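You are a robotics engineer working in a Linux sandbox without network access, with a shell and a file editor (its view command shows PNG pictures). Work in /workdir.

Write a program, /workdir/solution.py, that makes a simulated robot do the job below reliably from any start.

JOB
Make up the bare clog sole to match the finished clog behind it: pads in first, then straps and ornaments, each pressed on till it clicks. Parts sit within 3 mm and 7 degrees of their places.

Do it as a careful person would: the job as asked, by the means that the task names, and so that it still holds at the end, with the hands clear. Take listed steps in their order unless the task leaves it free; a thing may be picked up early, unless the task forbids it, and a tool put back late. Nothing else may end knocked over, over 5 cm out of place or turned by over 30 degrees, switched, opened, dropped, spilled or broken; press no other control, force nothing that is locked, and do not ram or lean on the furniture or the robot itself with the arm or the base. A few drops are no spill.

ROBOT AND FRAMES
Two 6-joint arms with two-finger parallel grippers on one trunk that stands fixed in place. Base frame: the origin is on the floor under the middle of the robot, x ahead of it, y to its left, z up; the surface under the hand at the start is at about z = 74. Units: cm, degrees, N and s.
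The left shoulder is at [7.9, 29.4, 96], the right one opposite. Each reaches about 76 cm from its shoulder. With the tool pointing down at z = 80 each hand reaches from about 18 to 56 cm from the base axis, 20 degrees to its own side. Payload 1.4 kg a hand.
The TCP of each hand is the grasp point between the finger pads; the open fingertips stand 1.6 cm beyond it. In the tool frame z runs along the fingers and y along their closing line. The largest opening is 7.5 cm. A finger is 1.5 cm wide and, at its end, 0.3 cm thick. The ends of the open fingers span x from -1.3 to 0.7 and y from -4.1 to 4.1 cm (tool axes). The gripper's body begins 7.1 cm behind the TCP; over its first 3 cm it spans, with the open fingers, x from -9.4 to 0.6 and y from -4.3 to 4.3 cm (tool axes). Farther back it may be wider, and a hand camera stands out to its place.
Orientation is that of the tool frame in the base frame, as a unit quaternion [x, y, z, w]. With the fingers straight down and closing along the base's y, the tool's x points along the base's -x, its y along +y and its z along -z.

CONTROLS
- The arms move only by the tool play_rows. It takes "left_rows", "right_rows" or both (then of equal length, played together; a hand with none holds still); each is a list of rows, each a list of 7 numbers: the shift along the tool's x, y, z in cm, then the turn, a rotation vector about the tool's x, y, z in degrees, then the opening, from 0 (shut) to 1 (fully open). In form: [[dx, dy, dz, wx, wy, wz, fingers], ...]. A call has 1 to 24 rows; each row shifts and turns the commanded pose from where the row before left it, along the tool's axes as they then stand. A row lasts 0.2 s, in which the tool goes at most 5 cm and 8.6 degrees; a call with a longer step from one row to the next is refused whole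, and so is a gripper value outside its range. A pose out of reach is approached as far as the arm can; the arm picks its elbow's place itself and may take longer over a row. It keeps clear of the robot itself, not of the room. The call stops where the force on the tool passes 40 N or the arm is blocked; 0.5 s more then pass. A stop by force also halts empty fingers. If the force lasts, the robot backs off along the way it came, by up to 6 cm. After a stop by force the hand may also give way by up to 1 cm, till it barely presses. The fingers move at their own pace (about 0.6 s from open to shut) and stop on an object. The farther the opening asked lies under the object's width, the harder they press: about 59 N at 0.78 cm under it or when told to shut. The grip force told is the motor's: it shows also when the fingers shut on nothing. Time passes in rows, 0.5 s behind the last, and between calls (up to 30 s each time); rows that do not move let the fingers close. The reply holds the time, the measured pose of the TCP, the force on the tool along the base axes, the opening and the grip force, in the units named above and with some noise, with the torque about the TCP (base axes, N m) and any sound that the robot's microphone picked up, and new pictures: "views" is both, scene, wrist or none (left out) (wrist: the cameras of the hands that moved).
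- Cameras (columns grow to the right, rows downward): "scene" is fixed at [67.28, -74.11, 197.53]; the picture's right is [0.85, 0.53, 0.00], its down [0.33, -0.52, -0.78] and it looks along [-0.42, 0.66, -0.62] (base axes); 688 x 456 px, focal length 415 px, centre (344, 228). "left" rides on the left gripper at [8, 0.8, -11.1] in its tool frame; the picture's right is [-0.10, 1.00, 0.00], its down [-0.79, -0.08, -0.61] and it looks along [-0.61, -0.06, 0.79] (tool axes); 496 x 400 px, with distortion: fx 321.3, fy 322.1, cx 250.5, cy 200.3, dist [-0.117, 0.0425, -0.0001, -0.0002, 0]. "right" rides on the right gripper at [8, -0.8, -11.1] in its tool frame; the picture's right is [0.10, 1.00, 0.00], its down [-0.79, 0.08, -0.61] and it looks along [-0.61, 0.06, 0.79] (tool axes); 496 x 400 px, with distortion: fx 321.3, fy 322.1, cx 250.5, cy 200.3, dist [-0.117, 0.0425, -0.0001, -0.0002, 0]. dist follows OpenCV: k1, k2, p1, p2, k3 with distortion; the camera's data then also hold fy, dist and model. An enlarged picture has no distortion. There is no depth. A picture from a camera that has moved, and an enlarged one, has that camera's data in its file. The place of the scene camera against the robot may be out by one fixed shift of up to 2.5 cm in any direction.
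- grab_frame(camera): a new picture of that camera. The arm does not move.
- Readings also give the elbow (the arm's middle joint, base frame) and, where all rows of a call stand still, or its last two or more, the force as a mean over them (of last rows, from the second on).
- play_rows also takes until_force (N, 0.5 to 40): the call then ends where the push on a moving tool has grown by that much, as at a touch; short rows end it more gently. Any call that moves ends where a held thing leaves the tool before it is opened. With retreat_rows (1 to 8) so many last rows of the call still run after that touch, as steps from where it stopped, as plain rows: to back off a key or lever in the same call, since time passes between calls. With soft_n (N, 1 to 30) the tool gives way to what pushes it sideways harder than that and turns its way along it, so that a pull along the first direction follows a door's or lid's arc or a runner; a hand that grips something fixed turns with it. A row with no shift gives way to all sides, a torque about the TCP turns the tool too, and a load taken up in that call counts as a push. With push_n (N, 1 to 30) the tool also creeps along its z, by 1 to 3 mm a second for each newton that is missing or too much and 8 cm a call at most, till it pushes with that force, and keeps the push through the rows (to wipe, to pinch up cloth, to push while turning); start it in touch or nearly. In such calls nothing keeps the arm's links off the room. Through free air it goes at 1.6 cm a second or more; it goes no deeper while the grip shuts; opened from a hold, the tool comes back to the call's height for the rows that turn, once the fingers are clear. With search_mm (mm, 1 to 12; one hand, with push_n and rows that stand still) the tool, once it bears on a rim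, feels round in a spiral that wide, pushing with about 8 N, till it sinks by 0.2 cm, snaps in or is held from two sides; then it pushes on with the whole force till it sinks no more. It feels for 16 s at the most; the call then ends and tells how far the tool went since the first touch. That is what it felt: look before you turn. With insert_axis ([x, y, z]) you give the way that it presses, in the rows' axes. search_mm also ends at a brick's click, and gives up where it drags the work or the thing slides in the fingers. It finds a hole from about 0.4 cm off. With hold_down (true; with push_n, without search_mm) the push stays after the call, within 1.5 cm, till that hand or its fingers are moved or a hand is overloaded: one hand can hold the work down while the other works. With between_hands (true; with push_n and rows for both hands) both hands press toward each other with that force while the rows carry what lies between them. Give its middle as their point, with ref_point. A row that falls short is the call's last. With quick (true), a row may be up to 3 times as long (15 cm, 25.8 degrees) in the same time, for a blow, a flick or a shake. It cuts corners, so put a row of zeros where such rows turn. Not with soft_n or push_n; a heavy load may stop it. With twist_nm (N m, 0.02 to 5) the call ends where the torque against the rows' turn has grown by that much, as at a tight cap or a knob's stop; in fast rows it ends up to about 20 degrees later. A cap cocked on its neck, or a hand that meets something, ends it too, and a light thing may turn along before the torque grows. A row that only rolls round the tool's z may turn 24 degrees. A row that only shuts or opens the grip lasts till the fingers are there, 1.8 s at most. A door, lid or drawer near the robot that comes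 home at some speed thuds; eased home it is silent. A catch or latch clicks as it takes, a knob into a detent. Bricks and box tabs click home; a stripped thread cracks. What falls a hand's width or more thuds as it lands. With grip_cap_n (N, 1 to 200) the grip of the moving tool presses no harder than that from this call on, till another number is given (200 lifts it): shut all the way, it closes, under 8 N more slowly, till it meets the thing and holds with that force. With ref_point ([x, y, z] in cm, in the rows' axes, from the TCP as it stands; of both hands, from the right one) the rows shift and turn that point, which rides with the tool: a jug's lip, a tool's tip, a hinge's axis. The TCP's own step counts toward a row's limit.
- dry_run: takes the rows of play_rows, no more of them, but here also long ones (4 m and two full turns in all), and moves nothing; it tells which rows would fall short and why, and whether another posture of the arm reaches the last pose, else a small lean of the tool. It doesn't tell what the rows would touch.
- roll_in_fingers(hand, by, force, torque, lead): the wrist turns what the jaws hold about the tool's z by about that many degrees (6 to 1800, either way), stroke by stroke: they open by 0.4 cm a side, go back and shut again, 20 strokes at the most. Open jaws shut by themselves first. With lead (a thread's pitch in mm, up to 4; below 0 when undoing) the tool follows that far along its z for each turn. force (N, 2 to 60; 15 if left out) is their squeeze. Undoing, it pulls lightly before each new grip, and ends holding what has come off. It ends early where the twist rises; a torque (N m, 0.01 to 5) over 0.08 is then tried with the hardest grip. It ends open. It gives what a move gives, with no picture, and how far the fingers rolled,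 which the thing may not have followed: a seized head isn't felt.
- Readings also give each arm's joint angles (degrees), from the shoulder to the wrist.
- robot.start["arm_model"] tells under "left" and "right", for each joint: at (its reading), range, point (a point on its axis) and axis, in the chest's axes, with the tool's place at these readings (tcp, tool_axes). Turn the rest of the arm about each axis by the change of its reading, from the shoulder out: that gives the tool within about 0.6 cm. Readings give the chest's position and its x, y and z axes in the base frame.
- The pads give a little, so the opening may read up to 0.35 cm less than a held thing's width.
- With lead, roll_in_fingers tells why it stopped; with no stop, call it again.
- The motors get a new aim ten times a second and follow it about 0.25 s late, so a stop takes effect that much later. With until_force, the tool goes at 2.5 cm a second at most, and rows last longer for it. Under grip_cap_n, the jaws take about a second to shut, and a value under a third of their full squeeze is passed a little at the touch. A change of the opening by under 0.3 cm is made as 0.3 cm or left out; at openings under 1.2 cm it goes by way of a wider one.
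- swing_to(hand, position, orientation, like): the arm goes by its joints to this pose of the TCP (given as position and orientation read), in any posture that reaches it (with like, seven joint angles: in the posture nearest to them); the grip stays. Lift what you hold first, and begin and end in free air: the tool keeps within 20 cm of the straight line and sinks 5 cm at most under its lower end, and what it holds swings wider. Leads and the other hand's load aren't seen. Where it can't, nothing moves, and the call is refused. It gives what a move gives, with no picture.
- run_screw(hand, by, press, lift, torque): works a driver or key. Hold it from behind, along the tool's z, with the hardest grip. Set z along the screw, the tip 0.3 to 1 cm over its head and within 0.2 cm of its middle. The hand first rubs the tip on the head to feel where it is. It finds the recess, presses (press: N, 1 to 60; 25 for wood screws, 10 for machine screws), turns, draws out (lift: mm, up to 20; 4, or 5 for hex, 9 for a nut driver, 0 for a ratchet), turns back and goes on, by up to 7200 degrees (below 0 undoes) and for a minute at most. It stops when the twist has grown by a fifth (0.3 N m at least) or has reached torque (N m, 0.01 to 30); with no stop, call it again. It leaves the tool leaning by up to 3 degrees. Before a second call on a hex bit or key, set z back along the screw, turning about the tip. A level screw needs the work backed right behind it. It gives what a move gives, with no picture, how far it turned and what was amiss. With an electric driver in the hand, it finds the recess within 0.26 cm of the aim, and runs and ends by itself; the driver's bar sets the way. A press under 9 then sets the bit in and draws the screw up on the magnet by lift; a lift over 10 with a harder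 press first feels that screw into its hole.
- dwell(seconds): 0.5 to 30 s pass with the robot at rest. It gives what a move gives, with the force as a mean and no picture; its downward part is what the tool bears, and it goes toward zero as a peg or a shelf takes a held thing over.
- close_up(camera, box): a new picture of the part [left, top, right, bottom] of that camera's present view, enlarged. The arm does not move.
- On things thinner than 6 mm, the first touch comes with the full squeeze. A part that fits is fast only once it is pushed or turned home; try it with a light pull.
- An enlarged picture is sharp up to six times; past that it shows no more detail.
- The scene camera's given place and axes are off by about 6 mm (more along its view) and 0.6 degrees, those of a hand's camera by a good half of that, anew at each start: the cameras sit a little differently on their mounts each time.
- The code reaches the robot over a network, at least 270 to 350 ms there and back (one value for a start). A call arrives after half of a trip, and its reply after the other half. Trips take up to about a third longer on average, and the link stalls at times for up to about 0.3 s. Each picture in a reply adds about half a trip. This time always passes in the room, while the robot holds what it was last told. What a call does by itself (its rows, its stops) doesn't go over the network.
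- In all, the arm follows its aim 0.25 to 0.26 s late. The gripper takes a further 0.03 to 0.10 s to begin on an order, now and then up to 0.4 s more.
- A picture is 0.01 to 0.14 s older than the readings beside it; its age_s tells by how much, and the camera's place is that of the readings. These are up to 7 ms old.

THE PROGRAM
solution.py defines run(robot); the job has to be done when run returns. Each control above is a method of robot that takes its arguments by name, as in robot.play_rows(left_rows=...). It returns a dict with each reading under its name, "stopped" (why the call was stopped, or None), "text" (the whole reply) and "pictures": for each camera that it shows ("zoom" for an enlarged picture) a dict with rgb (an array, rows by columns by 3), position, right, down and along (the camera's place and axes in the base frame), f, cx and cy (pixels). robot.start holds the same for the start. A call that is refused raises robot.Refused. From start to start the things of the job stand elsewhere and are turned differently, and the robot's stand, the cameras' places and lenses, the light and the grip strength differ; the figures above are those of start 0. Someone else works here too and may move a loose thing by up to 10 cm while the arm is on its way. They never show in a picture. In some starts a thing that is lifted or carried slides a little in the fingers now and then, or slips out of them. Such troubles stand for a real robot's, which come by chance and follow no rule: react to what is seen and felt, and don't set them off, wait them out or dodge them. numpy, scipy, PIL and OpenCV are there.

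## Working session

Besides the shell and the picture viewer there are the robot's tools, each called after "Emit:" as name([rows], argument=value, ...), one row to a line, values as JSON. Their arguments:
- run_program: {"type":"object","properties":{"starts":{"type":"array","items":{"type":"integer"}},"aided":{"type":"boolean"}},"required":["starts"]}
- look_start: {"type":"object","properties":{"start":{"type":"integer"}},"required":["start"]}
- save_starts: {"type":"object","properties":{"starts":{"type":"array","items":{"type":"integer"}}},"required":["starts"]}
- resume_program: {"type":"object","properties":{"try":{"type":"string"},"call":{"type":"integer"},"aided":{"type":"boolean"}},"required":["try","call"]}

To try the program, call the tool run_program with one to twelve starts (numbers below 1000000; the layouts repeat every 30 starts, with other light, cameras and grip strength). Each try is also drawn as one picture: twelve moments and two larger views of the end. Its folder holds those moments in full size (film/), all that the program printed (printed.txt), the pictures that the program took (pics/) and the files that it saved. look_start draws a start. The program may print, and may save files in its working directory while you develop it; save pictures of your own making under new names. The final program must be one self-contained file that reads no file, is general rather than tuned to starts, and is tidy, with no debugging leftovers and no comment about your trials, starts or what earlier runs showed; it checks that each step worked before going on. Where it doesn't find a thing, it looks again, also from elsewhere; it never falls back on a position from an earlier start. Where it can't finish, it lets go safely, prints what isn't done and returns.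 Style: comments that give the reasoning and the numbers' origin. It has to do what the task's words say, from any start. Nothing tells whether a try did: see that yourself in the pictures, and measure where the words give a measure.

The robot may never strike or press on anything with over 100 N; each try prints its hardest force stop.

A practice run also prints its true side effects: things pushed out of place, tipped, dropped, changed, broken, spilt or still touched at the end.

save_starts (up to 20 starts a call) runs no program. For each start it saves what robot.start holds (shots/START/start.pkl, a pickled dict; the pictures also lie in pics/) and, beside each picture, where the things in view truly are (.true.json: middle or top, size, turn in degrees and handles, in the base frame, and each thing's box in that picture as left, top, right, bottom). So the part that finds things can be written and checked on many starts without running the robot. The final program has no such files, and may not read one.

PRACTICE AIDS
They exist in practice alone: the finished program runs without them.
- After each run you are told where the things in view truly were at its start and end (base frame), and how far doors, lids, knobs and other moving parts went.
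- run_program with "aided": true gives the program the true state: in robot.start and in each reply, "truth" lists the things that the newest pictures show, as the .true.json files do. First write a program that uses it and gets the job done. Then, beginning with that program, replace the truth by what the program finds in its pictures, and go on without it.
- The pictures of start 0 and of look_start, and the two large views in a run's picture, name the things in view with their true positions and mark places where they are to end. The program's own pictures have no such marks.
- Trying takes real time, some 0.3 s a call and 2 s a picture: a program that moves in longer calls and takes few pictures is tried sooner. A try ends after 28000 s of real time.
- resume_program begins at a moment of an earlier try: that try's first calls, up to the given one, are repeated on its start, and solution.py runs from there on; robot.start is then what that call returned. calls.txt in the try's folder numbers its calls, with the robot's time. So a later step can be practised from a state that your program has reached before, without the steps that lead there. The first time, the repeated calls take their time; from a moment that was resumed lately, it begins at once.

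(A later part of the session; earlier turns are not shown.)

```bash
cd /workdir && P=runs/051_start319/pics; python3 mont.py v/a.png 3 0.8 $P/698_zoom.png $P/701_zoom.png $P/704_zoom.png $P/707_zoom.png $P/710_zoom.png $P/713_zoom.png $P/631_zoom.png $P/634_zoom.png $P/738_zoom.png; sed -n 60,259p src/b_vision.py
```

```text
    The tests use differences over the sum of the channels, which shade and exposure leave alone;
    each limit lies about midway between the material and the mat or wood that it is seen against.
    """
    r, g, b = np.moveaxis(rgb, -1, 0)
    total = r + g + b + 30
    warm, sunny = (r - g) / total, (g - b) / total
    if colour == "mat":
        margin = np.minimum(-warm - 0.035, sunny + 0.035)
    elif colour == "wood":
        margin = np.minimum(np.minimum(warm - 0.015, sunny - 0.02), (total - 230) / 1500)
    elif colour == "pad":
        margin = np.minimum(np.minimum(warm - sunny - 0.05, 0.16 + 2 * sunny - warm), (520 - total) / 1500)
    elif colour == "red":
        margin = warm - 2 * np.abs(sunny) - 0.12
    elif colour == "blue":
        margin = np.minimum(-sunny - 0.07, -warm - sunny - 0.13)
    elif colour == "yellow":
        margin = np.minimum(np.minimum(sunny - warm - 0.01, warm + 0.025), sunny - 0.035)
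    elif colour == "white":
        margin = np.minimum((np.minimum(r, b) - 105) / 900, 0.075 - np.abs(warm) - np.abs(sunny))
    elif colour == "bright":
        margin = np.minimum(warm + 0.04, (r - 60) / 900)
    else:       # the dark grey fingers
        margin = np.minimum(warm + 0.05, (330 - total) / 1500)
    return 1 / (1 + np.exp(np.clip(-50 * margin, -30, 30)))


def find_edges(view, pixels, normals, reach, colour, plain=False):
    """Where, along each outward normal, the material ends: offsets in pixels, and which were found.

    A plain edge is one where the material only has to get darker (a rim of the wooden sole).
    Colour picks the edge; its place is the peak of the plain gradient, which has no bias.
    """
    offsets = np.arange(-reach - 3, reach + 3.01, 0.5)
    line = pixels[:, None] + normals[:, None] * offsets[None, :, None]
    sideways = normals[:, None, ::-1] * (1, -1)
    strip = sum(sample(view.rgb, line + k * sideways) for k in (-1, 0, 1)) / 3
    alike, fall = likeness(colour, strip), strip[:, 4:-8] - strip[:, 8:-4]
    if plain:
        slope, trust = fall.sum(2) / 1.7, alike[:, :-12]
    else:
        slope, trust = np.linalg.norm(fall, axis=2), alike[:, :-12] * (1 - 0.6 * alike[:, 12:])
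    offsets, i = offsets[6:-6], np.arange(len(pixels))
    best = np.sqrt(np.maximum(slope, 0)) * trust * np.exp(-0.5 * (offsets / reach) ** 2)
    k = np.clip(best.argmax(1), 1, len(offsets) - 2)
    trusted = trust[i, k] > 0.25
    for _ in range(3):
        k = np.clip(k + np.sign(slope[i, k + 1] - slope[i, k - 1]).astype(int)
                    * (np.maximum(slope[i, k + 1], slope[i, k - 1]) > slope[i, k]), 1, len(offsets) - 2)
    before, peak, after = slope[i, k - 1], slope[i, k], slope[i, k + 1]
    fraction = np.clip(0.5 * (before - after) / np.minimum(before - 2 * peak + after, -1e-6), -1, 1)
    return offsets[k] + 0.5 * fraction, trusted & (peak > 6) & (peak >= before) & (peak >= after)


class Solid:
    """A closed surface through a stack of rings, for outlines and for what it hides."""

    def __init__(self, rings):
        rings = np.asarray(rings, float)
        caps = np.repeat(rings.mean(1, keepdims=True), rings.shape[1], 1)
        rings = np.concatenate([caps[:1], rings, caps[-1:]])
        self.points = rings.reshape(-1, 3)
        here = np.arange(len(self.points)).reshape(rings.shape[:2])
        beside = np.roll(here, -1, 1)
        self.faces = np.stack([here[:-1], beside[:-1], beside[1:], here[1:]], -1).reshape(-1, 4)
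        corners = self.points[self.faces]
        self.middles = corners.mean(1)
        normals = np.cross(corners[:, 2] - corners[:, 0], corners[:, 3] - corners[:, 1])
        self.normals = unit(normals) * np.sign((normals * self.middles).sum())
        face = here[:-1]
        # Each edge: its two points, then the two faces that meet in it.
        self.edges = np.concatenate([
            np.stack([here[1:-1], beside[1:-1], face[:-1], face[1:]], -1).reshape(-1, 4),
            np.stack([here[1:-2], here[2:-1], face[1:-1], np.roll(face, 1, 1)[1:-1]], -1).reshape(-1, 4)])

    @classmethod
    def prism(cls, outline, levels):
        """An outline drawn up through (height, scale) levels."""
        return cls([np.c_[outline * scale, np.full(len(outline), z)] for z, scale in levels])

    def facing(self, seen_at):
        return ((self.middles - inv(seen_at)[:3, 3]) * self.normals).sum(1) < 0

    def paint(self, view, seen_at, mask):
        pixels = np.round(view.project(apply(seen_at, self.points)) * 16).astype(np.int32)
        for corners in pixels[self.faces[self.facing(seen_at)]]:
            cv2.fillConvexPoly(mask, corners, 1, cv2.LINE_8, 4)
        return mask

    def outline(self, view, seen_at):
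        """Points on the outline every 5 pixels: on the solid, in the picture, and their outward normals."""
        facing = self.facing(seen_at)
        edges = self.edges[facing[self.edges[:, 2]] != facing[self.edges[:, 3]]]
        pixels = view.project(apply(seen_at, self.points))
        pieces = pixels[edges[:, 1]] - pixels[edges[:, 0]]
        ends = np.r_[0, np.cumsum(np.linalg.norm(pieces, axis=1))]
        at = np.arange(1, ends[-1], np.clip(ends[-1] / 60, 1, 5))
        i = np.searchsorted(ends, at) - 1
        share = ((at - ends[i]) / np.diff(ends)[i])[:, None]
        edges = edges[i]
        points = self.points[edges[:, 0]] * (1 - share) + self.points[edges[:, 1]] * share
        pixels = view.project(apply(seen_at, points))
        bulge = points + 0.01 * (self.normals[edges[:, 2]] + self.normals[edges[:, 3]])
        normals = unit(pieces[i])[:, ::-1] * (1, -1)
        normals *= np.sign(((view.project(apply(seen_at, bulge)) - pixels) * normals).sum(1))[:, None]
        return points, pixels, normals


class Cues:
    """What a picture says about a model: points on it, each seen so far off along a direction."""

    def __init__(self, view, hidden, reach):
        self.view, self.hidden, self.reach = view, hidden, reach
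        self.rows, self.wanted = np.zeros((0, 8)), 0
        self.seat = np.eye(4)    # while a seated part adds its cues to the sole's: its place there
        self.floor = -np.inf     # below this height a seated part is inside the sole

    def in_sight(self, points, pixels):
        return self.view.holds(pixels) & (sample(self.hidden, pixels) == 0) & (points[:, 2] > self.floor)

    def edges(self, points, pixels, normals, colour, plain=False, noise=1.0):
        keep = self.in_sight(points, pixels)
        if keep.any():
            points, pixels, normals = points[keep], pixels[keep], normals[keep]
            offsets, found = find_edges(self.view, pixels, normals, self.reach, colour, plain)
            self.add(points[found], (pixels + normals * offsets[:, None])[found], normals[found], noise)
            self.wanted += len(points)

    def outline(self, solid, seen_at, colour, noise=1.0):
        points, pixels, normals = solid.outline(self.view, seen_at)
        outer = sample(solid.paint(self.view, seen_at, self.view.blank()), pixels + 2.5 * normals) == 0
        self.edges(points[outer], pixels[outer], normals[outer], colour, noise=noise)

    def rim(self, points, outward, seen_at, colour, plain=True, noise=1.0):
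        """An edge of a level face; `outward` lies in the face and points away from its material."""
        pixels = self.view.project(apply(seen_at, points))
        ahead = self.view.project(apply(seen_at, points + 0.01 * np.cross(outward, (0, 0, 1)))) - pixels
        normals = unit(ahead)[:, ::-1] * (1, -1)
        beyond = self.view.project(apply(seen_at, points + 0.01 * outward)) - pixels
        self.edges(points, pixels, normals * np.sign((normals * beyond).sum(1))[:, None], colour, plain, noise)

    def dots(self, points, pixels):
        """Stitches: each takes the nearest speck, and fixes both image axes."""
        specks = self.view.bright_dots()
        keep = self.in_sight(points, pixels)
        if len(specks) and keep.any():
            gaps = np.linalg.norm(pixels[keep, None] - specks, axis=2)
            near = gaps.min(1) < self.reach
            for axis in np.eye(2):
                self.add(points[keep][near], specks[gaps.argmin(1)[near]], np.tile(axis, (near.sum(), 1)), 0.35)
            self.wanted += 2 * keep.sum()

    def add(self, points, pixels, normals, noise):
        rows = np.c_[apply(self.seat, points), pixels, normals, np.full(len(points), noise)]
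        self.rows = np.vstack([self.rows, rows])

    def misses(self, seen_at):
        """For each cue: by how many pixels the model misses it, its noise, and how a step of the model changes that."""
        points, pixels, normals, noise = np.split(self.rows, (3, 5, 7), axis=1)
        seen = apply(seen_at, points)
        pull = normals * self.view.focal / seen[:, 2:]
        pull = np.c_[pull, -(pull * seen[:, :2]).sum(1) / seen[:, 2]] @ seen_at[:3, :3]
        miss = ((self.view.project(seen) - pixels) * normals).sum(1)
        return np.c_[miss, noise, pull, np.radians(np.cross(points, pull))]


class Fit:
    """A model's pose, refined from a guess on one picture or more.

    Each sight is a view, its mask of what is hidden, and the pose in the camera's frame of the frame that
    the guess is given in. `spread` says how far the guess may be off, along and about `axes`; it keeps
    whatever the pictures can't tell near the guess. `score` is the share of the visible features that
    were found where the result puts them, and `count` their number.
    """

    def __init__(self, model, sights, guess, axes, spread, reaches, start=None):
        self.pose = guess if start is None else start
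        turned = np.kron(np.eye(2), guess[:3, :3].T @ axes[:3, :3]) / spread
        stiffness = turned @ turned.T
        for reach in reaches:
            self.score, self.count = 0.0, 0
            found = [(Cues(view, hidden, reach), frame) for view, hidden, frame in sights]
            for cues, frame in found:
                model.look_for(cues, frame @ self.pose)
            if sum(len(cues.rows) for cues, _ in found) < 10:
                return
            for _ in range(4):
                rows = np.vstack([cues.misses(frame @ self.pose) for cues, frame in found])
                miss, noise, slopes = rows[:, 0], rows[:, 1], rows[:, 2:]
                # Cauchy weights drop false edges; a wide search makes all of them less certain.
                scale = max(0.6, reach / 4)
                weight = 1 / (1 + (miss / scale) ** 2) / (noise * scale * 2) ** 2
                drift = unstep(inv(guess) @ self.pose)
                change = np.linalg.solve(slopes.T * weight @ slopes + stiffness,
                                         slopes.T @ (weight * miss) + stiffness @ drift)
                self.pose = self.pose @ step(-change)
            self.count = int((np.abs(miss) < 1.3).sum())
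            self.score = self.count / sum(cues.wanted for cues, _ in found)
```

View /workdir/v/a.png

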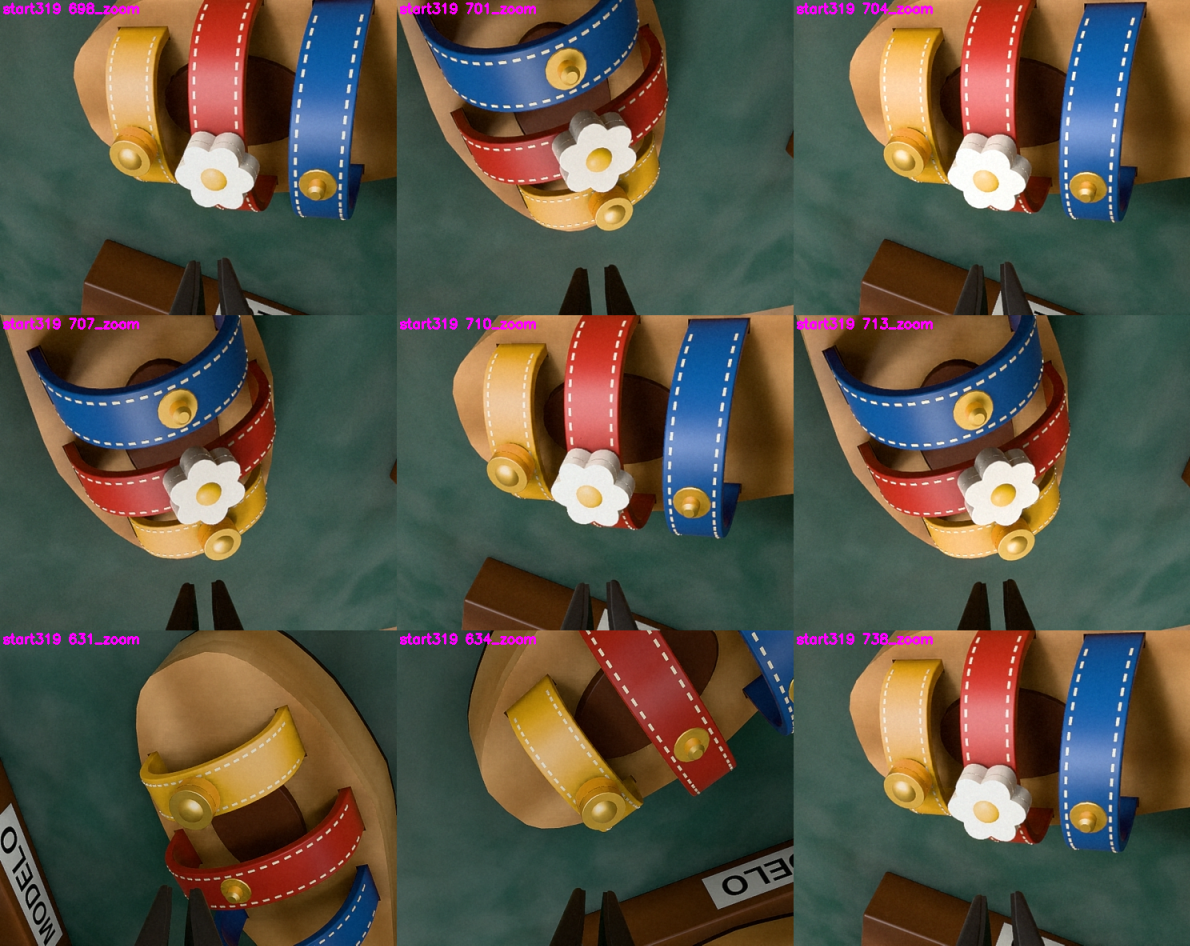

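```bash
cd /workdir; wc -l src/*; ls runs | tail -30; cat build.sh
```

```text
   118 src/a_base.py
   259 src/b_vision.py
   208 src/c_models.py
   425 src/d_arm.py
   126 src/e_find.py
   314 src/f_plan.py
   262 src/g_survey.py
   419 src/h_job.py
  2131 total
048_start243
048_start245
048_start247
048_start251
048_start253
048_start256
048_start259
048_start261
048_start265
049_start272
049_start275
049_start277
049_start280
049_start281
049_start284
049_start293
049_start295
050_start284
051_start300
051_start301
051_start303
051_start304
051_start306
051_start308
051_start309
051_start312
051_start314
051_start316
051_start318
051_start319
#!/bin/sh
# ./build.sh -> final program ; ./build.sh dev -> with logging harness
cd /workdir
if [ "$1" = dev ]; then cat src/*.py dev.py hooks.py > solution.py; else cat src/*.py > solution.py; fi
python3 -m py_compile solution.py
```

```bash
cd /workdir; cat src/h_job.py
```

```text
# ----------------------------------------------------------------------------- the job


class Job(Survey):
    """Takes the parts one by one and presses them home."""

    def __init__(self, robot):
        super().__init__(robot)
        self.planner, self.refused = Planner(self.arms, self.bench), robot.Refused

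    def way_down(self, arm, tool, opening=None):
        """Angles that lead from above the ceiling to HOVER above a pose of the tool."""
        q = arm.solve(shift(z=HOVER) @ tool, margin=1.0)
        if q is None:
            raise Setback("it is out of reach")
        return self.way_up(arm, q, opening)[::-1]

    def approach(self, arm, tool, opening=None):
        """Go to where the way down to a pose begins, and check from there that all is as it was."""
        top = self.way_down(arm, tool, opening)[0]
        self.use(arm)
        self.travel(arm, top, opening)
        shot = arm.shoot()
        self.update(shot)
        return shot

    def descend(self, arm, part, place, grasp):
        if self.planner.cost(arm, part, place, grasp, slack=True) == np.inf:
            raise Setback("the way down is no longer free")
        way = self.way_down(arm, place @ grasp.tool)
        self.go(arm, way[1:] or way)
        return arm.shoot()

    def sight(self, part, shot, expected):
        """Refit a loose part. If it has been moved, the plan for it is void."""
        if part.pose is not None:
            others = self.bench.in_front(part, part.pose, shot)
            fit = fit_part(part, shot, part.pose, (0.7, 0.15, 0.5, 6), (14, 10, 6, 4, 3, 2), others)
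            if fit.shown < 0.4:      # hidden from here, so the look before has to do
                return
            part.pose = self.confirm(part, shot, fit.place) if fit.merit > 0.2 else None
            if part.pose is None and fit.score > 0.85:      # the hand's shadow may spoil its colour, not its outline
                part.pose = fit.place
        if part.pose is None:
            part.lose(expected[:3, 3])
            self.scan(shot)
        if part.pose is None or np.linalg.norm((part.pose - expected)[:3, 3]) > 2:
            raise Setback("it was not where it had been seen")
        # Found afresh, it may have come out turned by a like-looking angle.
        spin = heading(inv(part.pose) @ expected)
        part.pose = level(part.pose) @ turn(z=spin - (0 if part.symmetry == 30 else wrap(spin, part.symmetry)))

    def see_sole(self, shot, spread=(1, 0.3, 0.7, 3), reaches=(20, 14, 10, 6, 4, 3, 2), without=()):
        sole = self.bench.sole
        fit = fit_near(sole, shot, sole.pose, spread, reaches, [(part, part.pose) for part in without])
        if fit.score < 0.6:
            raise Setback("the sole was not where it had been seen")
        sole.put(fit.place)

    def see_held(self, arm, shot, slide, pivot):
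        """Refit the part in the fingers. They fix it across their faces; along those it may slide and turn.

        An ornament is too small to show its distance, so its height stays as it was felt while that fits.
        """
        part, tool = arm.part, inv(arm.mount)
        zoom = self.close_up(shot, part, arm.tool() @ arm.held)
        zoom.part = shot.part = None
        guess, axes = tool @ arm.held, tool @ turn(y=np.degrees(np.arctan2(arm.held[0, 2], arm.held[2, 2])))
        spread = (slide, 0.05, 0.005 if isinstance(part, Ornament) else slide, 0.5, pivot, 0.7)
        fit = Fit(part, [zoom.sight()], guess, axes, spread, (12, 8, 5, 3, 2))
        if fit.score < 0.75:
            slid = (0.6, 0.1, 0.6, 1, 10, 2)
            starts = [Fit(part, [shot.sight()], guess, axes, slid, (10, 6, 4, 3),
                          tool @ shift(z=1) @ turn(y=angle) @ shift(z=-1) @ arm.held).pose
                      for angle in (0, -7, 7, -16, 16)]
            other = max((Fit(part, [zoom.sight()], guess, axes, slid, (8, 5, 3, 2), start) for start in starts),
                        key=lambda fit: fit.count)
            fit = other if other.count > 1.3 * fit.count else fit
        if fit.score < 0.3:
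            raise Setback("it can't be made out in the fingers")
        shot.part = part
        shot.held = arm.held = arm.mount @ fit.pose
        if isinstance(part, Ornament) and np.linalg.norm((fit.pose - guess)[:3, 3]) > max(3 * slide, 0.3):
            raise Setback("it has slid in the fingers, so its height there isn't known")
        return fit

    def feel_height(self, arm, part, grasp):
        """A flat part is held by its top 4 to 6 mm. To get that right, the fingertips touch what it lies on."""
        arm.glide(shift(z=0.2) @ part.pose @ grasp.tool)
        touched, felt = arm.touch_down(2), Fingers.lowest(arm.tool())[2] - self.bench.in_recess(part) * part.depth / 2
        if not touched or abs(felt - part.pose[2, 3]) > 0.65:
            self.give_up(arm, part, grasp, "the fingers didn't come down beside it")
        part.pose[2, 3] = felt

    def give_up(self, arm, part, grasp, trouble):
        part.lose(arm.tool()[:3, 3])
        self.let_go(arm, grasp.opening)
        raise Setback(trouble)

    def come_over(self, part, move):
        """Come down to just above a loose part, looking at it twice on the way."""
        arm, grasp, planned = move.arm, move.grasp, part.pose
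        arm.clicked = False
        self.sight(part, self.approach(arm, planned @ grasp.tool, grasp.opening), planned)
        self.sight(part, self.descend(arm, part, part.pose, grasp), part.pose)

    def touch(self, arm, part, grasp):
        arm.glide(shift(z=0.8) @ part.pose @ grasp.tool)
        arm.clicked = False
        if not arm.touch_down(1.6):
            raise Setback("the fingertips didn't meet it")

    def drag(self, part, move):
        """The fingertips grip a part better than the mat does. A command 0.6 cm too low keeps some 5 N on it."""
        arm = move.arm
        self.come_over(part, move)
        self.touch(arm, part, move.grasp)
        way = shift(*(move.to - part.pose)[:2, 3], -0.6)
        part.lose(move.to[:3, 3])
        arm.glide(way @ arm.tool(), 0.5, fine=False)
        arm.glide(shift(z=HOVER) @ arm.tool())

    def pick(self, part, move):
        arm, grasp = move.arm, move.grasp
        self.come_over(part, move)
        if isinstance(part, Strap):
            arm.glide(part.pose @ grasp.tool)
        else:
            self.feel_height(arm, part, grasp)
        if not arm.settle_at(part.pose @ grasp.tool):
            self.give_up(arm, part, grasp, "the fingers didn't come to rest beside it")
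        arm.set_fingers(0)
        part.handled = True
        # The pads give, so the gap reads up to 0.35 less than the width held.
        if not max(grasp.width - 0.45, 0.15) < arm.gap < grasp.width + 0.25:
            self.give_up(arm, part, grasp, "the fingers didn't shut on it as they should")
        arm.part, arm.held, arm.grip_gap = part, grasp.centred(inv(arm.tool()) @ part.pose), arm.gap
        place, part.pose = part.pose, None
        if self.bench.sole.bears(place):
            self.lift_off(arm, grasp)
        arm.glide(shift(z=HOVER) @ place @ grasp.tool)
        self.see_held(arm, arm.shoot(), 0.15, 2)

    def lift_off(self, arm, grasp):
        """Lift the held part a little off the sole. If it is wedged, the sole comes along; then it is left in."""
        sole = self.bench.sole
        self.see_sole(arm.shoot())
        arm.glide(shift(z=1.3) @ arm.tool(), 0.3)
        fit = fit_near(sole, arm.shoot(), sole.pose, (0.3, 0.15, 0.4, 1), (8, 6, 4, 3, 2))
        if fit.score < 0.6 or fit.place[2, 3] - sole.pose[2, 3] > 0.35:
            arm.clicked = False
            if arm.touch_down(2):
                self.leave_in_sole(arm, grasp)
            raise Setback("the sole moved when it was lifted off")

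    def leave_in_sole(self, arm, grasp):
        part, sole = arm.part, self.bench.sole
        part.seated = True
        sole.put(sole.pose)
        self.let_go(arm, grasp.opening)
        part.done = arm.clicked
        if arm.popped:      # as an ornament's catch takes, it can pull the strap up out of that one's own
            getattr(part, "strap", part).done = False

    def let_go(self, arm, opening):
        arm.relax()
        arm.part, tool = None, arm.tool()
        arm.set_fingers(opening)
        sprung = difference(tool, arm.tool())[:2]
        if np.linalg.norm(sprung) > 0.6:      # only from where it stood is the way out known to be free
            arm.glide(shift(*sprung) @ arm.tool())
        arm.glide(arm.tool() @ shift(z=-BACK_OUT))

    def put_down(self, move):
        arm, part = move.arm, move.arm.part
        grasp = Grasp(inv(arm.held), arm.gap)
        self.approach(arm, move.to @ grasp.tool)
        if self.bench.clearance(moved_balls(move.to, part_balls(part))) < 1:
            raise Setback("the spot for it is no longer free")
        self.descend(arm, part, move.to, grasp)
        arm.glide(shift(z=0.8) @ move.to @ grasp.tool)
        arm.clicked = False
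        arm.touch_down(2)
        part.pose = level(arm.tool() @ arm.held)
        part.pose[2, 3] = level(move.to)[2, 3] if lean(move.to) > 45 else BENCH_Z
        self.let_go(arm, grasp.opening)

    def offset(self, arm, seat):
        """The held part's pose from its seat, as a step."""
        return unstep(inv(self.bench.sole.pose @ seat) @ arm.tool() @ arm.held)

    def feel_in(self, arm, seat):
        """Steer the part over its hole, bearing on the rim with about 3 N; tells whether it sank in."""
        part, sole, touches, resting = arm.part, self.bench.sole, 0, 0
        for i in range(60):
            if i % 5 == 0 and not arm.clicked:
                shot = arm.shoot()
                self.see_held(arm, shot, 0.05, 0.7)
                self.see_sole(shot, (0.15, 0.1, 0.3, 0.5), (6, 4, 3, 2))
            off = self.offset(arm, seat)
            sunk = part.depth - off[2]
            # Heights are known to 0.15 cm only, so half the depth will do if it stays there. A pad can
            # jam aslant at that depth, so it is worked for longer.
            resting = resting + 1 if sunk > part.caught / 2 else 0
            if sunk > part.caught or resting > (18 if isinstance(part, Pad) else 6) or arm.clicked:
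                return True
            touching = arm.load > (0.6 if sunk > -0.2 else 1.2) * TOUCH
            touches += touching
            if touching and touches > 2 and sunk < -0.08 and isinstance(part, Ornament):
                # It bears on the stud, so it hangs lower in the fingers than it seemed to.
                tool, held = arm.tool(), arm.tool() @ arm.held
                arm.held = inv(tool) @ slid_to_height(held, apply(tool, arm.mount[:3, 3]), held[2, 3] + 0.5 * sunk)
            # It may already hang in the chamfer, held by friction. Steering on would then only wind the
            # command up: a part that slides freely never holds a joint back by as much as 3 degrees.
            if touching and touches % 10 == 0 or arm.strain > 3:
                arm.press(apply(arm.tool(), arm.held[:3, 3]), 6)
                continue
            # If it doesn't find the hole where the pictures put it, it tries in a widening spiral.
            aside = turn(z=35 * touches)[:2, 0] * np.clip(0.012 * (touches - 4), 0, 0.25)
            if not touching:
                off[2] = off[2] - 0.3 if np.linalg.norm(off[:2] - aside) < 0.2 else part.depth + 0.1
            arm.nudge(sole.pose @ seat @ shift(*aside, off[2]) @ inv(arm.held), 0.6 * (TOUCH - arm.load) * touching)
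        return False

    def push_in(self, arm, seat):
        """Find the hole and press. A strap that needs more force can be let go there; an ornament might fall off."""
        part, arm.clicked, arm.popped = arm.part, False, False
        if not self.feel_in(arm, seat):
            raise Setback("it didn't go into its hole")
        arm.touch_down(part.depth)
        if not isinstance(part, Pad):
            arm.press(apply(arm.tool(), arm.held[:3, 3]), 30)
        if isinstance(part, Ornament) and not arm.clicked:
            raise Setback("it didn't click")

    def seat(self, move):
        arm, part, sole = move.arm, move.arm.part, self.bench.sole

        def above(height):
            return sole.pose @ move.to @ shift(z=part.depth + height)

        shot = self.approach(arm, above(0) @ inv(arm.held))
        self.see_held(arm, shot, 0.1, 1.5)
        self.see_sole(shot)
        shot = self.descend(arm, part, above(0), Grasp(inv(arm.held), arm.gap))
        self.see_sole(shot, (0.3, 0.15, 0.4, 1), (10, 6, 4, 3, 2))
        arm.glide(above(0.4) @ inv(arm.held))
        try:
            self.push_in(arm, move.to)
        except Setback:
            if arm.part:
                self.lift_off(arm, move.grasp)
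            raise
        self.leave_in_sole(arm, move.grasp)

    def gauge(self, *parts):
        """Seated parts' poses in their seats' frames, or None if not near. Two views tell height from place."""
        sole, sights = self.bench.sole, [[] for _ in parts]
        middle = np.mean([apply(part.seat, (0, 0, part.height)) for part in parts], 0)
        for yaw in (50, -50):
            shot = self.look_at(apply(sole.pose, middle), 23, yaw)
            if shot:
                self.see_sole(shot, without=parts)
                zoom = shot.arm.zoom(shot, apply(sole.pose, middle), 14)
                for part, seen in zip(parts, sights):      # a part must have no say in where its own seat is
                    fit = fit_near(sole, zoom, sole.pose, (0.2, 0.1, 0.3, 0.5), (6, 4, 3, 2), [(part, part.pose)])
                    seen.append(zoom.sight(fit.pose @ part.seat, self.bench.in_front(part, part.pose, shot)))
        return [fit_seated(part, seen) for part, seen in zip(parts, sights)]

    def set_upright(self, strap, place):
        """A strap that leans in its slots would only wedge under a push, so its crown is led back over them."""
        crown = shift(z=strap.height)
        upright = level(place @ crown) @ inv(crown)
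        for _, arm, grasp in self.planner.ways_to_hold(strap, strap.pose @ upright, Planner.TILTS)[:1]:
            self.see_sole(self.approach(arm, strap.pose @ upright @ grasp.tool, grasp.opening))
            self.see_sole(self.descend(arm, strap, strap.pose @ upright, grasp))
            arm.glide(strap.pose @ upright @ grasp.tool)
            arm.set_fingers(0)
            arm.glide(strap.pose @ shift(z=place[2, 3]) @ grasp.tool, 0.3)
            self.let_go(arm, grasp.opening)

    def press_home(self, part):
        """Press a part that sits in its hole with the shut fingertips; tells whether it is then home.

        A pad always needs this, as the fingers that hold it come to rest on the sole. Where no click
        comes, the cameras tell whether the part is down. If it leans, its high side is pressed.
        """
        top, part.seated = part.rim[0][0, 2], True
        self.bench.sole.put(self.bench.sole.pose)
        for presses in range(4):
            place, = self.gauge(part)
            if place is not None and isinstance(part, Strap) and lean(place) > 5:
                self.set_upright(part, place)
                raise Setback("it leaned in its slots")
            if place is None or np.linalg.norm(place[:2, 3]) > 0.35 or abs(heading(place)) > 6:
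                break
            high = max(apply(place, part.rim[0]), key=lambda point: point[2])
            down = high[2] - top < 0.1 + 0.06 * presses and np.linalg.norm(place[:3, 3]) < 0.25
            if down and presses and isinstance(part, Pad):
                return True
            if down and presses == 3:      # a catch holds a part back by only 0.1 cm, so it is given every chance
                print(f"The {part.name} is down, but gave no click.")
                part.risen = Part.risen
                return True
            point = apply(part.pose, (*high[:2] * min(lean(place) / 5, 0.6), top))
            ways = self.planner.for_pressing(self.planner.ways_to_touch(part, point, Planner.TILTS))
            if presses == 3 or not ways:
                break
            _, arm, grasp = ways[0]
            self.see_sole(self.approach(arm, part.pose @ grasp.tool, 0))
            self.see_sole(self.descend(arm, part, part.pose, grasp))
            self.touch(arm, part, grasp)
            arm.press(Fingers.lowest(arm.tool()), 21 if isinstance(part, Pad) else 33)
            arm.glide(arm.tool() @ shift(z=-BACK_OUT))
            if arm.clicked:
                return True
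        seat = part.pose
        part.lose(seat[:3, 3])
        if place is not None:
            part.pose = level(seat @ place)
        return False

    def free_hands(self):
        for arm in self.arms:
            if arm.part:
                self.put_down(self.planner.way_out(arm))
        return True

    def advance(self, part):
        """Make the next move with a part, from how things now are."""
        self.find_parts(part)
        if (part.seated or self.bench.in_recess(part)) and self.press_home(part):
            part.done = True
            return
        self.find_parts(part)
        move = self.planner.next_move(part)
        try:
            if move.kind == "drag":
                self.drag(part, move)
            else:
                self.pick(part, move)
                (self.seat if move.kind == "seat" else self.put_down)(move)
        except Setback:
            self.planner.failed.append((move.arm, move.arm.tool()))
            raise

    def review(self):
        """Look whether the straps and ornaments are still home; a finger under a strap's edge can lever it out."""
        def home(part, place):      # its foot is down, and its top within the job's 3 mm
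            top = np.array([0, 0, part.height])
            return place is not None and place[2, 3] < part.risen and np.linalg.norm(apply(place, top) - top) < 0.3

        parts = [part for part in self.bench.straps + self.bench.ornaments if part.done]
        for part, place in zip(parts, self.gauge(*parts)):      # what seems amiss gets a look of its own
            part.done = home(part, place) or home(part, *self.gauge(part))
        return True

    def next_part(self):
        """Low straps go before high ones, and so do their ornaments: then the fingers have most room."""
        bench = self.bench
        order = bench.pads + bench.straps + sorted(bench.ornaments, key=lambda ornament: ornament.strap.height)
        return next((part for part in order if not part.done), None)

    def work_on(self, part):
        """One attempt at a part; tells whether it is then another's turn."""
        self.free_hands()
        if isinstance(part, Ornament):
            self.review()
        if self.next_part() is part:
            self.advance(part)
        return self.next_part() is not part

    def persist(self, name, attempt, times):
        """Repeat an attempt till it tells that it is done. A setback may shift the sole, so that is found afresh."""
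        self.planner.failed, self.vain_searches = [], 0
        for _ in range(times):
            try:
                if self.sole_in_doubt:
                    self.find_sole()
                if attempt():
                    return
            except (Setback, self.refused) as trouble:
                print(f"{name}: {trouble}.")
                self.sole_in_doubt = True
            if self.vain_searches == 4:
                break
        raise Setback(f"{name} is given up")

    def make_up_clog(self):
        self.persist("The calibration", self.calibrate, 4)
        self.persist("The pattern", self.read_pattern, 4)
        self.fit_all()

    def fit_all(self):
        for _ in range(16):      # there are eight parts, and some may come loose again
            if not self.next_part():
                self.persist("The last look", self.review, 3)
            part = self.next_part()
            if not part:
                return
            self.persist("The " + part.name, lambda: self.work_on(part), 20)

    def put_down_all(self):
        self.sole_in_doubt = False
        self.persist("Putting down", self.free_hands, 3)

    def park(self):
        self.use(None)


def run(robot):
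    job = Job(robot)
    for stage in (job.make_up_clog, job.put_down_all, job.park):
        try:
            stage()
        except (Setback, robot.Refused) as trouble:
            print(f"{trouble}.")
    left = [part.name for part in job.bench.parts if not part.done]
    print("Not done: " + ", ".join(left) + "." if left else "The clog is made up.")
```

```bash
cd /workdir; cat src/a_base.py src/b_vision.py
```

```text
"""Make up a clog: two pads, three straps, three ornaments, each pressed home on the bare sole.

The fits have 0.5 mm of play while the arms are off by a centimetre, so nothing is placed by
dead reckoning. Every part and the sole have a small 3-D model that is fitted to the hand camera's
pictures; part and seat are measured in the same picture and the difference is steered to zero.
Units are cm, degrees and newtons. A pose is a 4 x 4 matrix.
"""
import cv2
import numpy as np
from scipy.optimize import least_squares
from scipy.spatial.transform import Rotation


class Setback(Exception):
    """A step didn't work out; the part is looked for afresh and tried again."""


# ----------------------------------------------------------------------------- geometry


def rot(vector):
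    """Rotation matrix of a rotation vector in degrees."""
    return cv2.Rodrigues(np.radians(np.asarray(vector, float)))[0]


def rotvec(matrix):
    return Rotation.from_matrix(matrix[:3, :3]).as_rotvec(degrees=True)


def pose(matrix=None, place=(0, 0, 0)):
    out = np.eye(4)
    if matrix is not None:
        out[:3, :3] = matrix[:3, :3]
    out[:3, 3] = place
    return out


def shift(x=0.0, y=0.0, z=0.0):
    return pose(None, (x, y, z))


def turn(x=0.0, y=0.0, z=0.0):
    return pose(rot((x, y, z)))


def step(six):
    """Pose from a shift and a rotation vector, the order of a row of play_rows."""
    return pose(rot(six[3:]), six[:3])


def unstep(matrix):
    return np.r_[matrix[:3, 3], rotvec(matrix)]


def inv(matrix):
    return pose(matrix[:3, :3].T, -matrix[:3, :3].T @ matrix[:3, 3])


def difference(goal, now):
    """Shift and turn, in the base axes, that take one pose to another."""
    return np.r_[goal[:3, 3] - now[:3, 3], rotvec(goal[:3, :3] @ now[:3, :3].T)]


def apply(matrix, points):
    return np.asarray(points, float) @ matrix[:3, :3].T + matrix[:3, 3]


def unit(vectors):
    return vectors / (np.linalg.norm(vectors, axis=-1, keepdims=True) + 1e-12)


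def heading(matrix, axis=0):
    """Direction of one of a pose's axes, seen from above."""
    return np.degrees(np.arctan2(matrix[1, axis], matrix[0, axis]))


def lean(matrix):
    """Angle between a pose's z and the vertical."""
    return np.degrees(np.arccos(np.clip(matrix[2, 2], -1, 1)))


def level(matrix):
    """The pose with the axis that is nearest to the vertical made vertical."""
    up = matrix[:3, np.abs(matrix[2, :3]).argmax()]
    return pose(rot(np.degrees(np.cross(up, (0, 0, np.sign(up[2]))))) @ matrix[:3, :3], matrix[:3, 3])


def slid_to_height(place, eye, z):
    """A thing seen from `eye`, moved along the line of sight to a height: the picture can hardly tell the two apart."""
    ray = place[:3, 3] - eye
    return shift(*ray * (z - place[2, 3]) / ray[2]) @ place


def wrap(angle, period=360.0):
    return (angle + period / 2) % period - period / 2


def nearest_rotation(matrix):
    u, _, v = np.linalg.svd(matrix)
    return u @ v


def along_line(points, gap):
    """Points about `gap` apart on a polyline, with its direction at each."""
    points = np.asarray(points, float)
    pieces = np.diff(points, axis=0)
    ends = np.r_[0, np.cumsum(np.linalg.norm(pieces, axis=1))]
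    count = max(1, round(ends[-1] / gap))
    at = (np.arange(count) + 0.5) * ends[-1] / count
    i = np.searchsorted(ends, at) - 1
    return points[i] + pieces[i] * ((at - ends[i]) / np.diff(ends)[i])[:, None], unit(pieces[i])


def ellipse(a, b, count=48):
    angle = np.linspace(0, 2 * np.pi, count, endpoint=False)
    return np.c_[a * np.cos(angle), b * np.sin(angle)]


# ----------------------------------------------------------------------------- pictures


class View:
    """One picture with its lens. Points are given in the camera's frame (right, down, along)."""

    def __init__(self, picture):
        self.rgb = cv2.GaussianBlur(picture["rgb"].astype(np.float32), (0, 0), 0.6)
        self.focal = np.array([picture["f"], picture.get("fy", picture["f"])])
        self.centre = np.array([picture["cx"], picture["cy"]])
        self.k1, self.k2 = picture["dist"][:2] if "dist" in picture else (0.0, 0.0)
        self.size = np.array(self.rgb.shape[1::-1])
        self.dots = None

    def project(self, points):
        flat = points[..., :2] / np.maximum(points[..., 2:], 1.0)
        r2 = np.minimum((flat ** 2).sum(-1, keepdims=True), 1.5)   # the lens model ends at the corners
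        return self.centre + self.focal * flat * (1 + self.k1 * r2 + self.k2 * r2 ** 2)

    def rays(self, pixels):
        seen = flat = (np.asarray(pixels, float) - self.centre) / self.focal
        for _ in range(6):
            r2 = (flat ** 2).sum(-1, keepdims=True)
            flat = seen / (1 + self.k1 * r2 + self.k2 * r2 ** 2)
        return np.concatenate([flat, np.ones_like(flat[..., :1])], -1)

    def holds(self, pixels, margin=4):
        return ((pixels > margin) & (pixels < self.size - 1 - margin)).all(-1)

    def blank(self):
        return np.zeros(self.rgb.shape[:2], np.uint8)

    def bright_dots(self):
        """Centres of the small pale specks in the picture: the straps' stitches."""
        if self.dots is None:
            pale = self.rgb.min(2)
            speck = cv2.morphologyEx(pale, cv2.MORPH_TOPHAT, np.ones((13, 13)))
            half = cv2.dilate(speck, np.ones((7, 7))) / 2
            _, labels, stats, _ = cv2.connectedComponentsWithStats(((speck > half) & (half > 8)).astype(np.uint8))
            weight = (speck - half + 1).ravel()
            sums = [np.bincount(labels.ravel(), weight * k)[1:]
                    for k in (*np.indices(pale.shape).reshape(2, -1)[::-1], 1)]
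            sized = (stats[1:, 4] >= 3) & (stats[1:, 4] < 300)
            self.dots = (np.c_[sums[0], sums[1]] / sums[2][:, None])[sized]
        return self.dots


def sample(image, pixels):
    """Bilinear samples of an image at an array of pixels of any shape."""
    if pixels.size == 0:
        return np.zeros(pixels.shape[:-1] + image.shape[2:], image.dtype)
    grid = pixels.astype(np.float32).reshape(-1, pixels.shape[-2], 2)
    out = cv2.remap(image, grid, None, cv2.INTER_LINEAR, borderMode=cv2.BORDER_REPLICATE)
    return out.reshape(pixels.shape[:-1] + image.shape[2:])


def likeness(colour, rgb):
    """How much pixels look like a material, 0 to 1.

    The tests use differences over the sum of the channels, which shade and exposure leave alone;
    each limit lies about midway between the material and the mat or wood that it is seen against.
    """
    r, g, b = np.moveaxis(rgb, -1, 0)
    total = r + g + b + 30
    warm, sunny = (r - g) / total, (g - b) / total
    if colour == "mat":
        margin = np.minimum(-warm - 0.035, sunny + 0.035)
    elif colour == "wood":
        margin = np.minimum(np.minimum(warm - 0.015, sunny - 0.02), (total - 230) / 1500)
    elif colour == "pad":
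        margin = np.minimum(np.minimum(warm - sunny - 0.05, 0.16 + 2 * sunny - warm), (520 - total) / 1500)
    elif colour == "red":
        margin = warm - 2 * np.abs(sunny) - 0.12
    elif colour == "blue":
        margin = np.minimum(-sunny - 0.07, -warm - sunny - 0.13)
    elif colour == "yellow":
        margin = np.minimum(np.minimum(sunny - warm - 0.01, warm + 0.025), sunny - 0.035)
    elif colour == "white":
        margin = np.minimum((np.minimum(r, b) - 105) / 900, 0.075 - np.abs(warm) - np.abs(sunny))
    elif colour == "bright":
        margin = np.minimum(warm + 0.04, (r - 60) / 900)
    else:       # the dark grey fingers
        margin = np.minimum(warm + 0.05, (330 - total) / 1500)
    return 1 / (1 + np.exp(np.clip(-50 * margin, -30, 30)))


def find_edges(view, pixels, normals, reach, colour, plain=False):
    """Where, along each outward normal, the material ends: offsets in pixels, and which were found.

    A plain edge is one where the material only has to get darker (a rim of the wooden sole).
    Colour picks the edge; its place is the peak of the plain gradient, which has no bias.
    """
    offsets = np.arange(-reach - 3, reach + 3.01, 0.5)
    line = pixels[:, None] + normals[:, None] * offsets[None, :, None]
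    sideways = normals[:, None, ::-1] * (1, -1)
    strip = sum(sample(view.rgb, line + k * sideways) for k in (-1, 0, 1)) / 3
    alike, fall = likeness(colour, strip), strip[:, 4:-8] - strip[:, 8:-4]
    if plain:
        slope, trust = fall.sum(2) / 1.7, alike[:, :-12]
    else:
        slope, trust = np.linalg.norm(fall, axis=2), alike[:, :-12] * (1 - 0.6 * alike[:, 12:])
    offsets, i = offsets[6:-6], np.arange(len(pixels))
    best = np.sqrt(np.maximum(slope, 0)) * trust * np.exp(-0.5 * (offsets / reach) ** 2)
    k = np.clip(best.argmax(1), 1, len(offsets) - 2)
    trusted = trust[i, k] > 0.25
    for _ in range(3):
        k = np.clip(k + np.sign(slope[i, k + 1] - slope[i, k - 1]).astype(int)
                    * (np.maximum(slope[i, k + 1], slope[i, k - 1]) > slope[i, k]), 1, len(offsets) - 2)
    before, peak, after = slope[i, k - 1], slope[i, k], slope[i, k + 1]
    fraction = np.clip(0.5 * (before - after) / np.minimum(before - 2 * peak + after, -1e-6), -1, 1)
    return offsets[k] + 0.5 * fraction, trusted & (peak > 6) & (peak >= before) & (peak >= after)


class Solid:
    """A closed surface through a stack of rings, for outlines and for what it hides."""

    def __init__(self, rings):
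        rings = np.asarray(rings, float)
        caps = np.repeat(rings.mean(1, keepdims=True), rings.shape[1], 1)
        rings = np.concatenate([caps[:1], rings, caps[-1:]])
        self.points = rings.reshape(-1, 3)
        here = np.arange(len(self.points)).reshape(rings.shape[:2])
        beside = np.roll(here, -1, 1)
        self.faces = np.stack([here[:-1], beside[:-1], beside[1:], here[1:]], -1).reshape(-1, 4)
        corners = self.points[self.faces]
        self.middles = corners.mean(1)
        normals = np.cross(corners[:, 2] - corners[:, 0], corners[:, 3] - corners[:, 1])
        self.normals = unit(normals) * np.sign((normals * self.middles).sum())
        face = here[:-1]
        # Each edge: its two points, then the two faces that meet in it.
        self.edges = np.concatenate([
            np.stack([here[1:-1], beside[1:-1], face[:-1], face[1:]], -1).reshape(-1, 4),
            np.stack([here[1:-2], here[2:-1], face[1:-1], np.roll(face, 1, 1)[1:-1]], -1).reshape(-1, 4)])

    @classmethod
    def prism(cls, outline, levels):
        """An outline drawn up through (height, scale) levels."""
        return cls([np.c_[outline * scale, np.full(len(outline), z)] for z, scale in levels])

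    def facing(self, seen_at):
        return ((self.middles - inv(seen_at)[:3, 3]) * self.normals).sum(1) < 0

    def paint(self, view, seen_at, mask):
        pixels = np.round(view.project(apply(seen_at, self.points)) * 16).astype(np.int32)
        for corners in pixels[self.faces[self.facing(seen_at)]]:
            cv2.fillConvexPoly(mask, corners, 1, cv2.LINE_8, 4)
        return mask

    def outline(self, view, seen_at):
        """Points on the outline every 5 pixels: on the solid, in the picture, and their outward normals."""
        facing = self.facing(seen_at)
        edges = self.edges[facing[self.edges[:, 2]] != facing[self.edges[:, 3]]]
        pixels = view.project(apply(seen_at, self.points))
        pieces = pixels[edges[:, 1]] - pixels[edges[:, 0]]
        ends = np.r_[0, np.cumsum(np.linalg.norm(pieces, axis=1))]
        at = np.arange(1, ends[-1], np.clip(ends[-1] / 60, 1, 5))
        i = np.searchsorted(ends, at) - 1
        share = ((at - ends[i]) / np.diff(ends)[i])[:, None]
        edges = edges[i]
        points = self.points[edges[:, 0]] * (1 - share) + self.points[edges[:, 1]] * share
        pixels = view.project(apply(seen_at, points))
        bulge = points + 0.01 * (self.normals[edges[:, 2]] + self.normals[edges[:, 3]])
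        normals = unit(pieces[i])[:, ::-1] * (1, -1)
        normals *= np.sign(((view.project(apply(seen_at, bulge)) - pixels) * normals).sum(1))[:, None]
        return points, pixels, normals


class Cues:
    """What a picture says about a model: points on it, each seen so far off along a direction."""

    def __init__(self, view, hidden, reach):
        self.view, self.hidden, self.reach = view, hidden, reach
        self.rows, self.wanted = np.zeros((0, 8)), 0
        self.seat = np.eye(4)    # while a seated part adds its cues to the sole's: its place there
        self.floor = -np.inf     # below this height a seated part is inside the sole

    def in_sight(self, points, pixels):
        return self.view.holds(pixels) & (sample(self.hidden, pixels) == 0) & (points[:, 2] > self.floor)

    def edges(self, points, pixels, normals, colour, plain=False, noise=1.0):
        keep = self.in_sight(points, pixels)
        if keep.any():
            points, pixels, normals = points[keep], pixels[keep], normals[keep]
            offsets, found = find_edges(self.view, pixels, normals, self.reach, colour, plain)
            self.add(points[found], (pixels + normals * offsets[:, None])[found], normals[found], noise)
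            self.wanted += len(points)

    def outline(self, solid, seen_at, colour, noise=1.0):
        points, pixels, normals = solid.outline(self.view, seen_at)
        outer = sample(solid.paint(self.view, seen_at, self.view.blank()), pixels + 2.5 * normals) == 0
        self.edges(points[outer], pixels[outer], normals[outer], colour, noise=noise)

    def rim(self, points, outward, seen_at, colour, plain=True, noise=1.0):
        """An edge of a level face; `outward` lies in the face and points away from its material."""
        pixels = self.view.project(apply(seen_at, points))
        ahead = self.view.project(apply(seen_at, points + 0.01 * np.cross(outward, (0, 0, 1)))) - pixels
        normals = unit(ahead)[:, ::-1] * (1, -1)
        beyond = self.view.project(apply(seen_at, points + 0.01 * outward)) - pixels
        self.edges(points, pixels, normals * np.sign((normals * beyond).sum(1))[:, None], colour, plain, noise)

    def dots(self, points, pixels):
        """Stitches: each takes the nearest speck, and fixes both image axes."""
        specks = self.view.bright_dots()
        keep = self.in_sight(points, pixels)
        if len(specks) and keep.any():
            gaps = np.linalg.norm(pixels[keep, None] - specks, axis=2)
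            near = gaps.min(1) < self.reach
            for axis in np.eye(2):
                self.add(points[keep][near], specks[gaps.argmin(1)[near]], np.tile(axis, (near.sum(), 1)), 0.35)
            self.wanted += 2 * keep.sum()

    def add(self, points, pixels, normals, noise):
        rows = np.c_[apply(self.seat, points), pixels, normals, np.full(len(points), noise)]
        self.rows = np.vstack([self.rows, rows])

    def misses(self, seen_at):
        """For each cue: by how many pixels the model misses it, its noise, and how a step of the model changes that."""
        points, pixels, normals, noise = np.split(self.rows, (3, 5, 7), axis=1)
        seen = apply(seen_at, points)
        pull = normals * self.view.focal / seen[:, 2:]
        pull = np.c_[pull, -(pull * seen[:, :2]).sum(1) / seen[:, 2]] @ seen_at[:3, :3]
        miss = ((self.view.project(seen) - pixels) * normals).sum(1)
        return np.c_[miss, noise, pull, np.radians(np.cross(points, pull))]


class Fit:
    """A model's pose, refined from a guess on one picture or more.

    Each sight is a view, its mask of what is hidden, and the pose in the camera's frame of the frame that
    the guess is given in. `spread` says how far the guess may be off, along and about `axes`; it keeps
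    whatever the pictures can't tell near the guess. `score` is the share of the visible features that
    were found where the result puts them, and `count` their number.
    """

    def __init__(self, model, sights, guess, axes, spread, reaches, start=None):
        self.pose = guess if start is None else start
        turned = np.kron(np.eye(2), guess[:3, :3].T @ axes[:3, :3]) / spread
        stiffness = turned @ turned.T
        for reach in reaches:
            self.score, self.count = 0.0, 0
            found = [(Cues(view, hidden, reach), frame) for view, hidden, frame in sights]
            for cues, frame in found:
                model.look_for(cues, frame @ self.pose)
            if sum(len(cues.rows) for cues, _ in found) < 10:
                return
            for _ in range(4):
                rows = np.vstack([cues.misses(frame @ self.pose) for cues, frame in found])
                miss, noise, slopes = rows[:, 0], rows[:, 1], rows[:, 2:]
                # Cauchy weights drop false edges; a wide search makes all of them less certain.
                scale = max(0.6, reach / 4)
                weight = 1 / (1 + (miss / scale) ** 2) / (noise * scale * 2) ** 2
                drift = unstep(inv(guess) @ self.pose)
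                change = np.linalg.solve(slopes.T * weight @ slopes + stiffness,
                                         slopes.T @ (weight * miss) + stiffness @ drift)
                self.pose = self.pose @ step(-change)
            self.count = int((np.abs(miss) < 1.3).sum())
            self.score = self.count / sum(cues.wanted for cues, _ in found)
```

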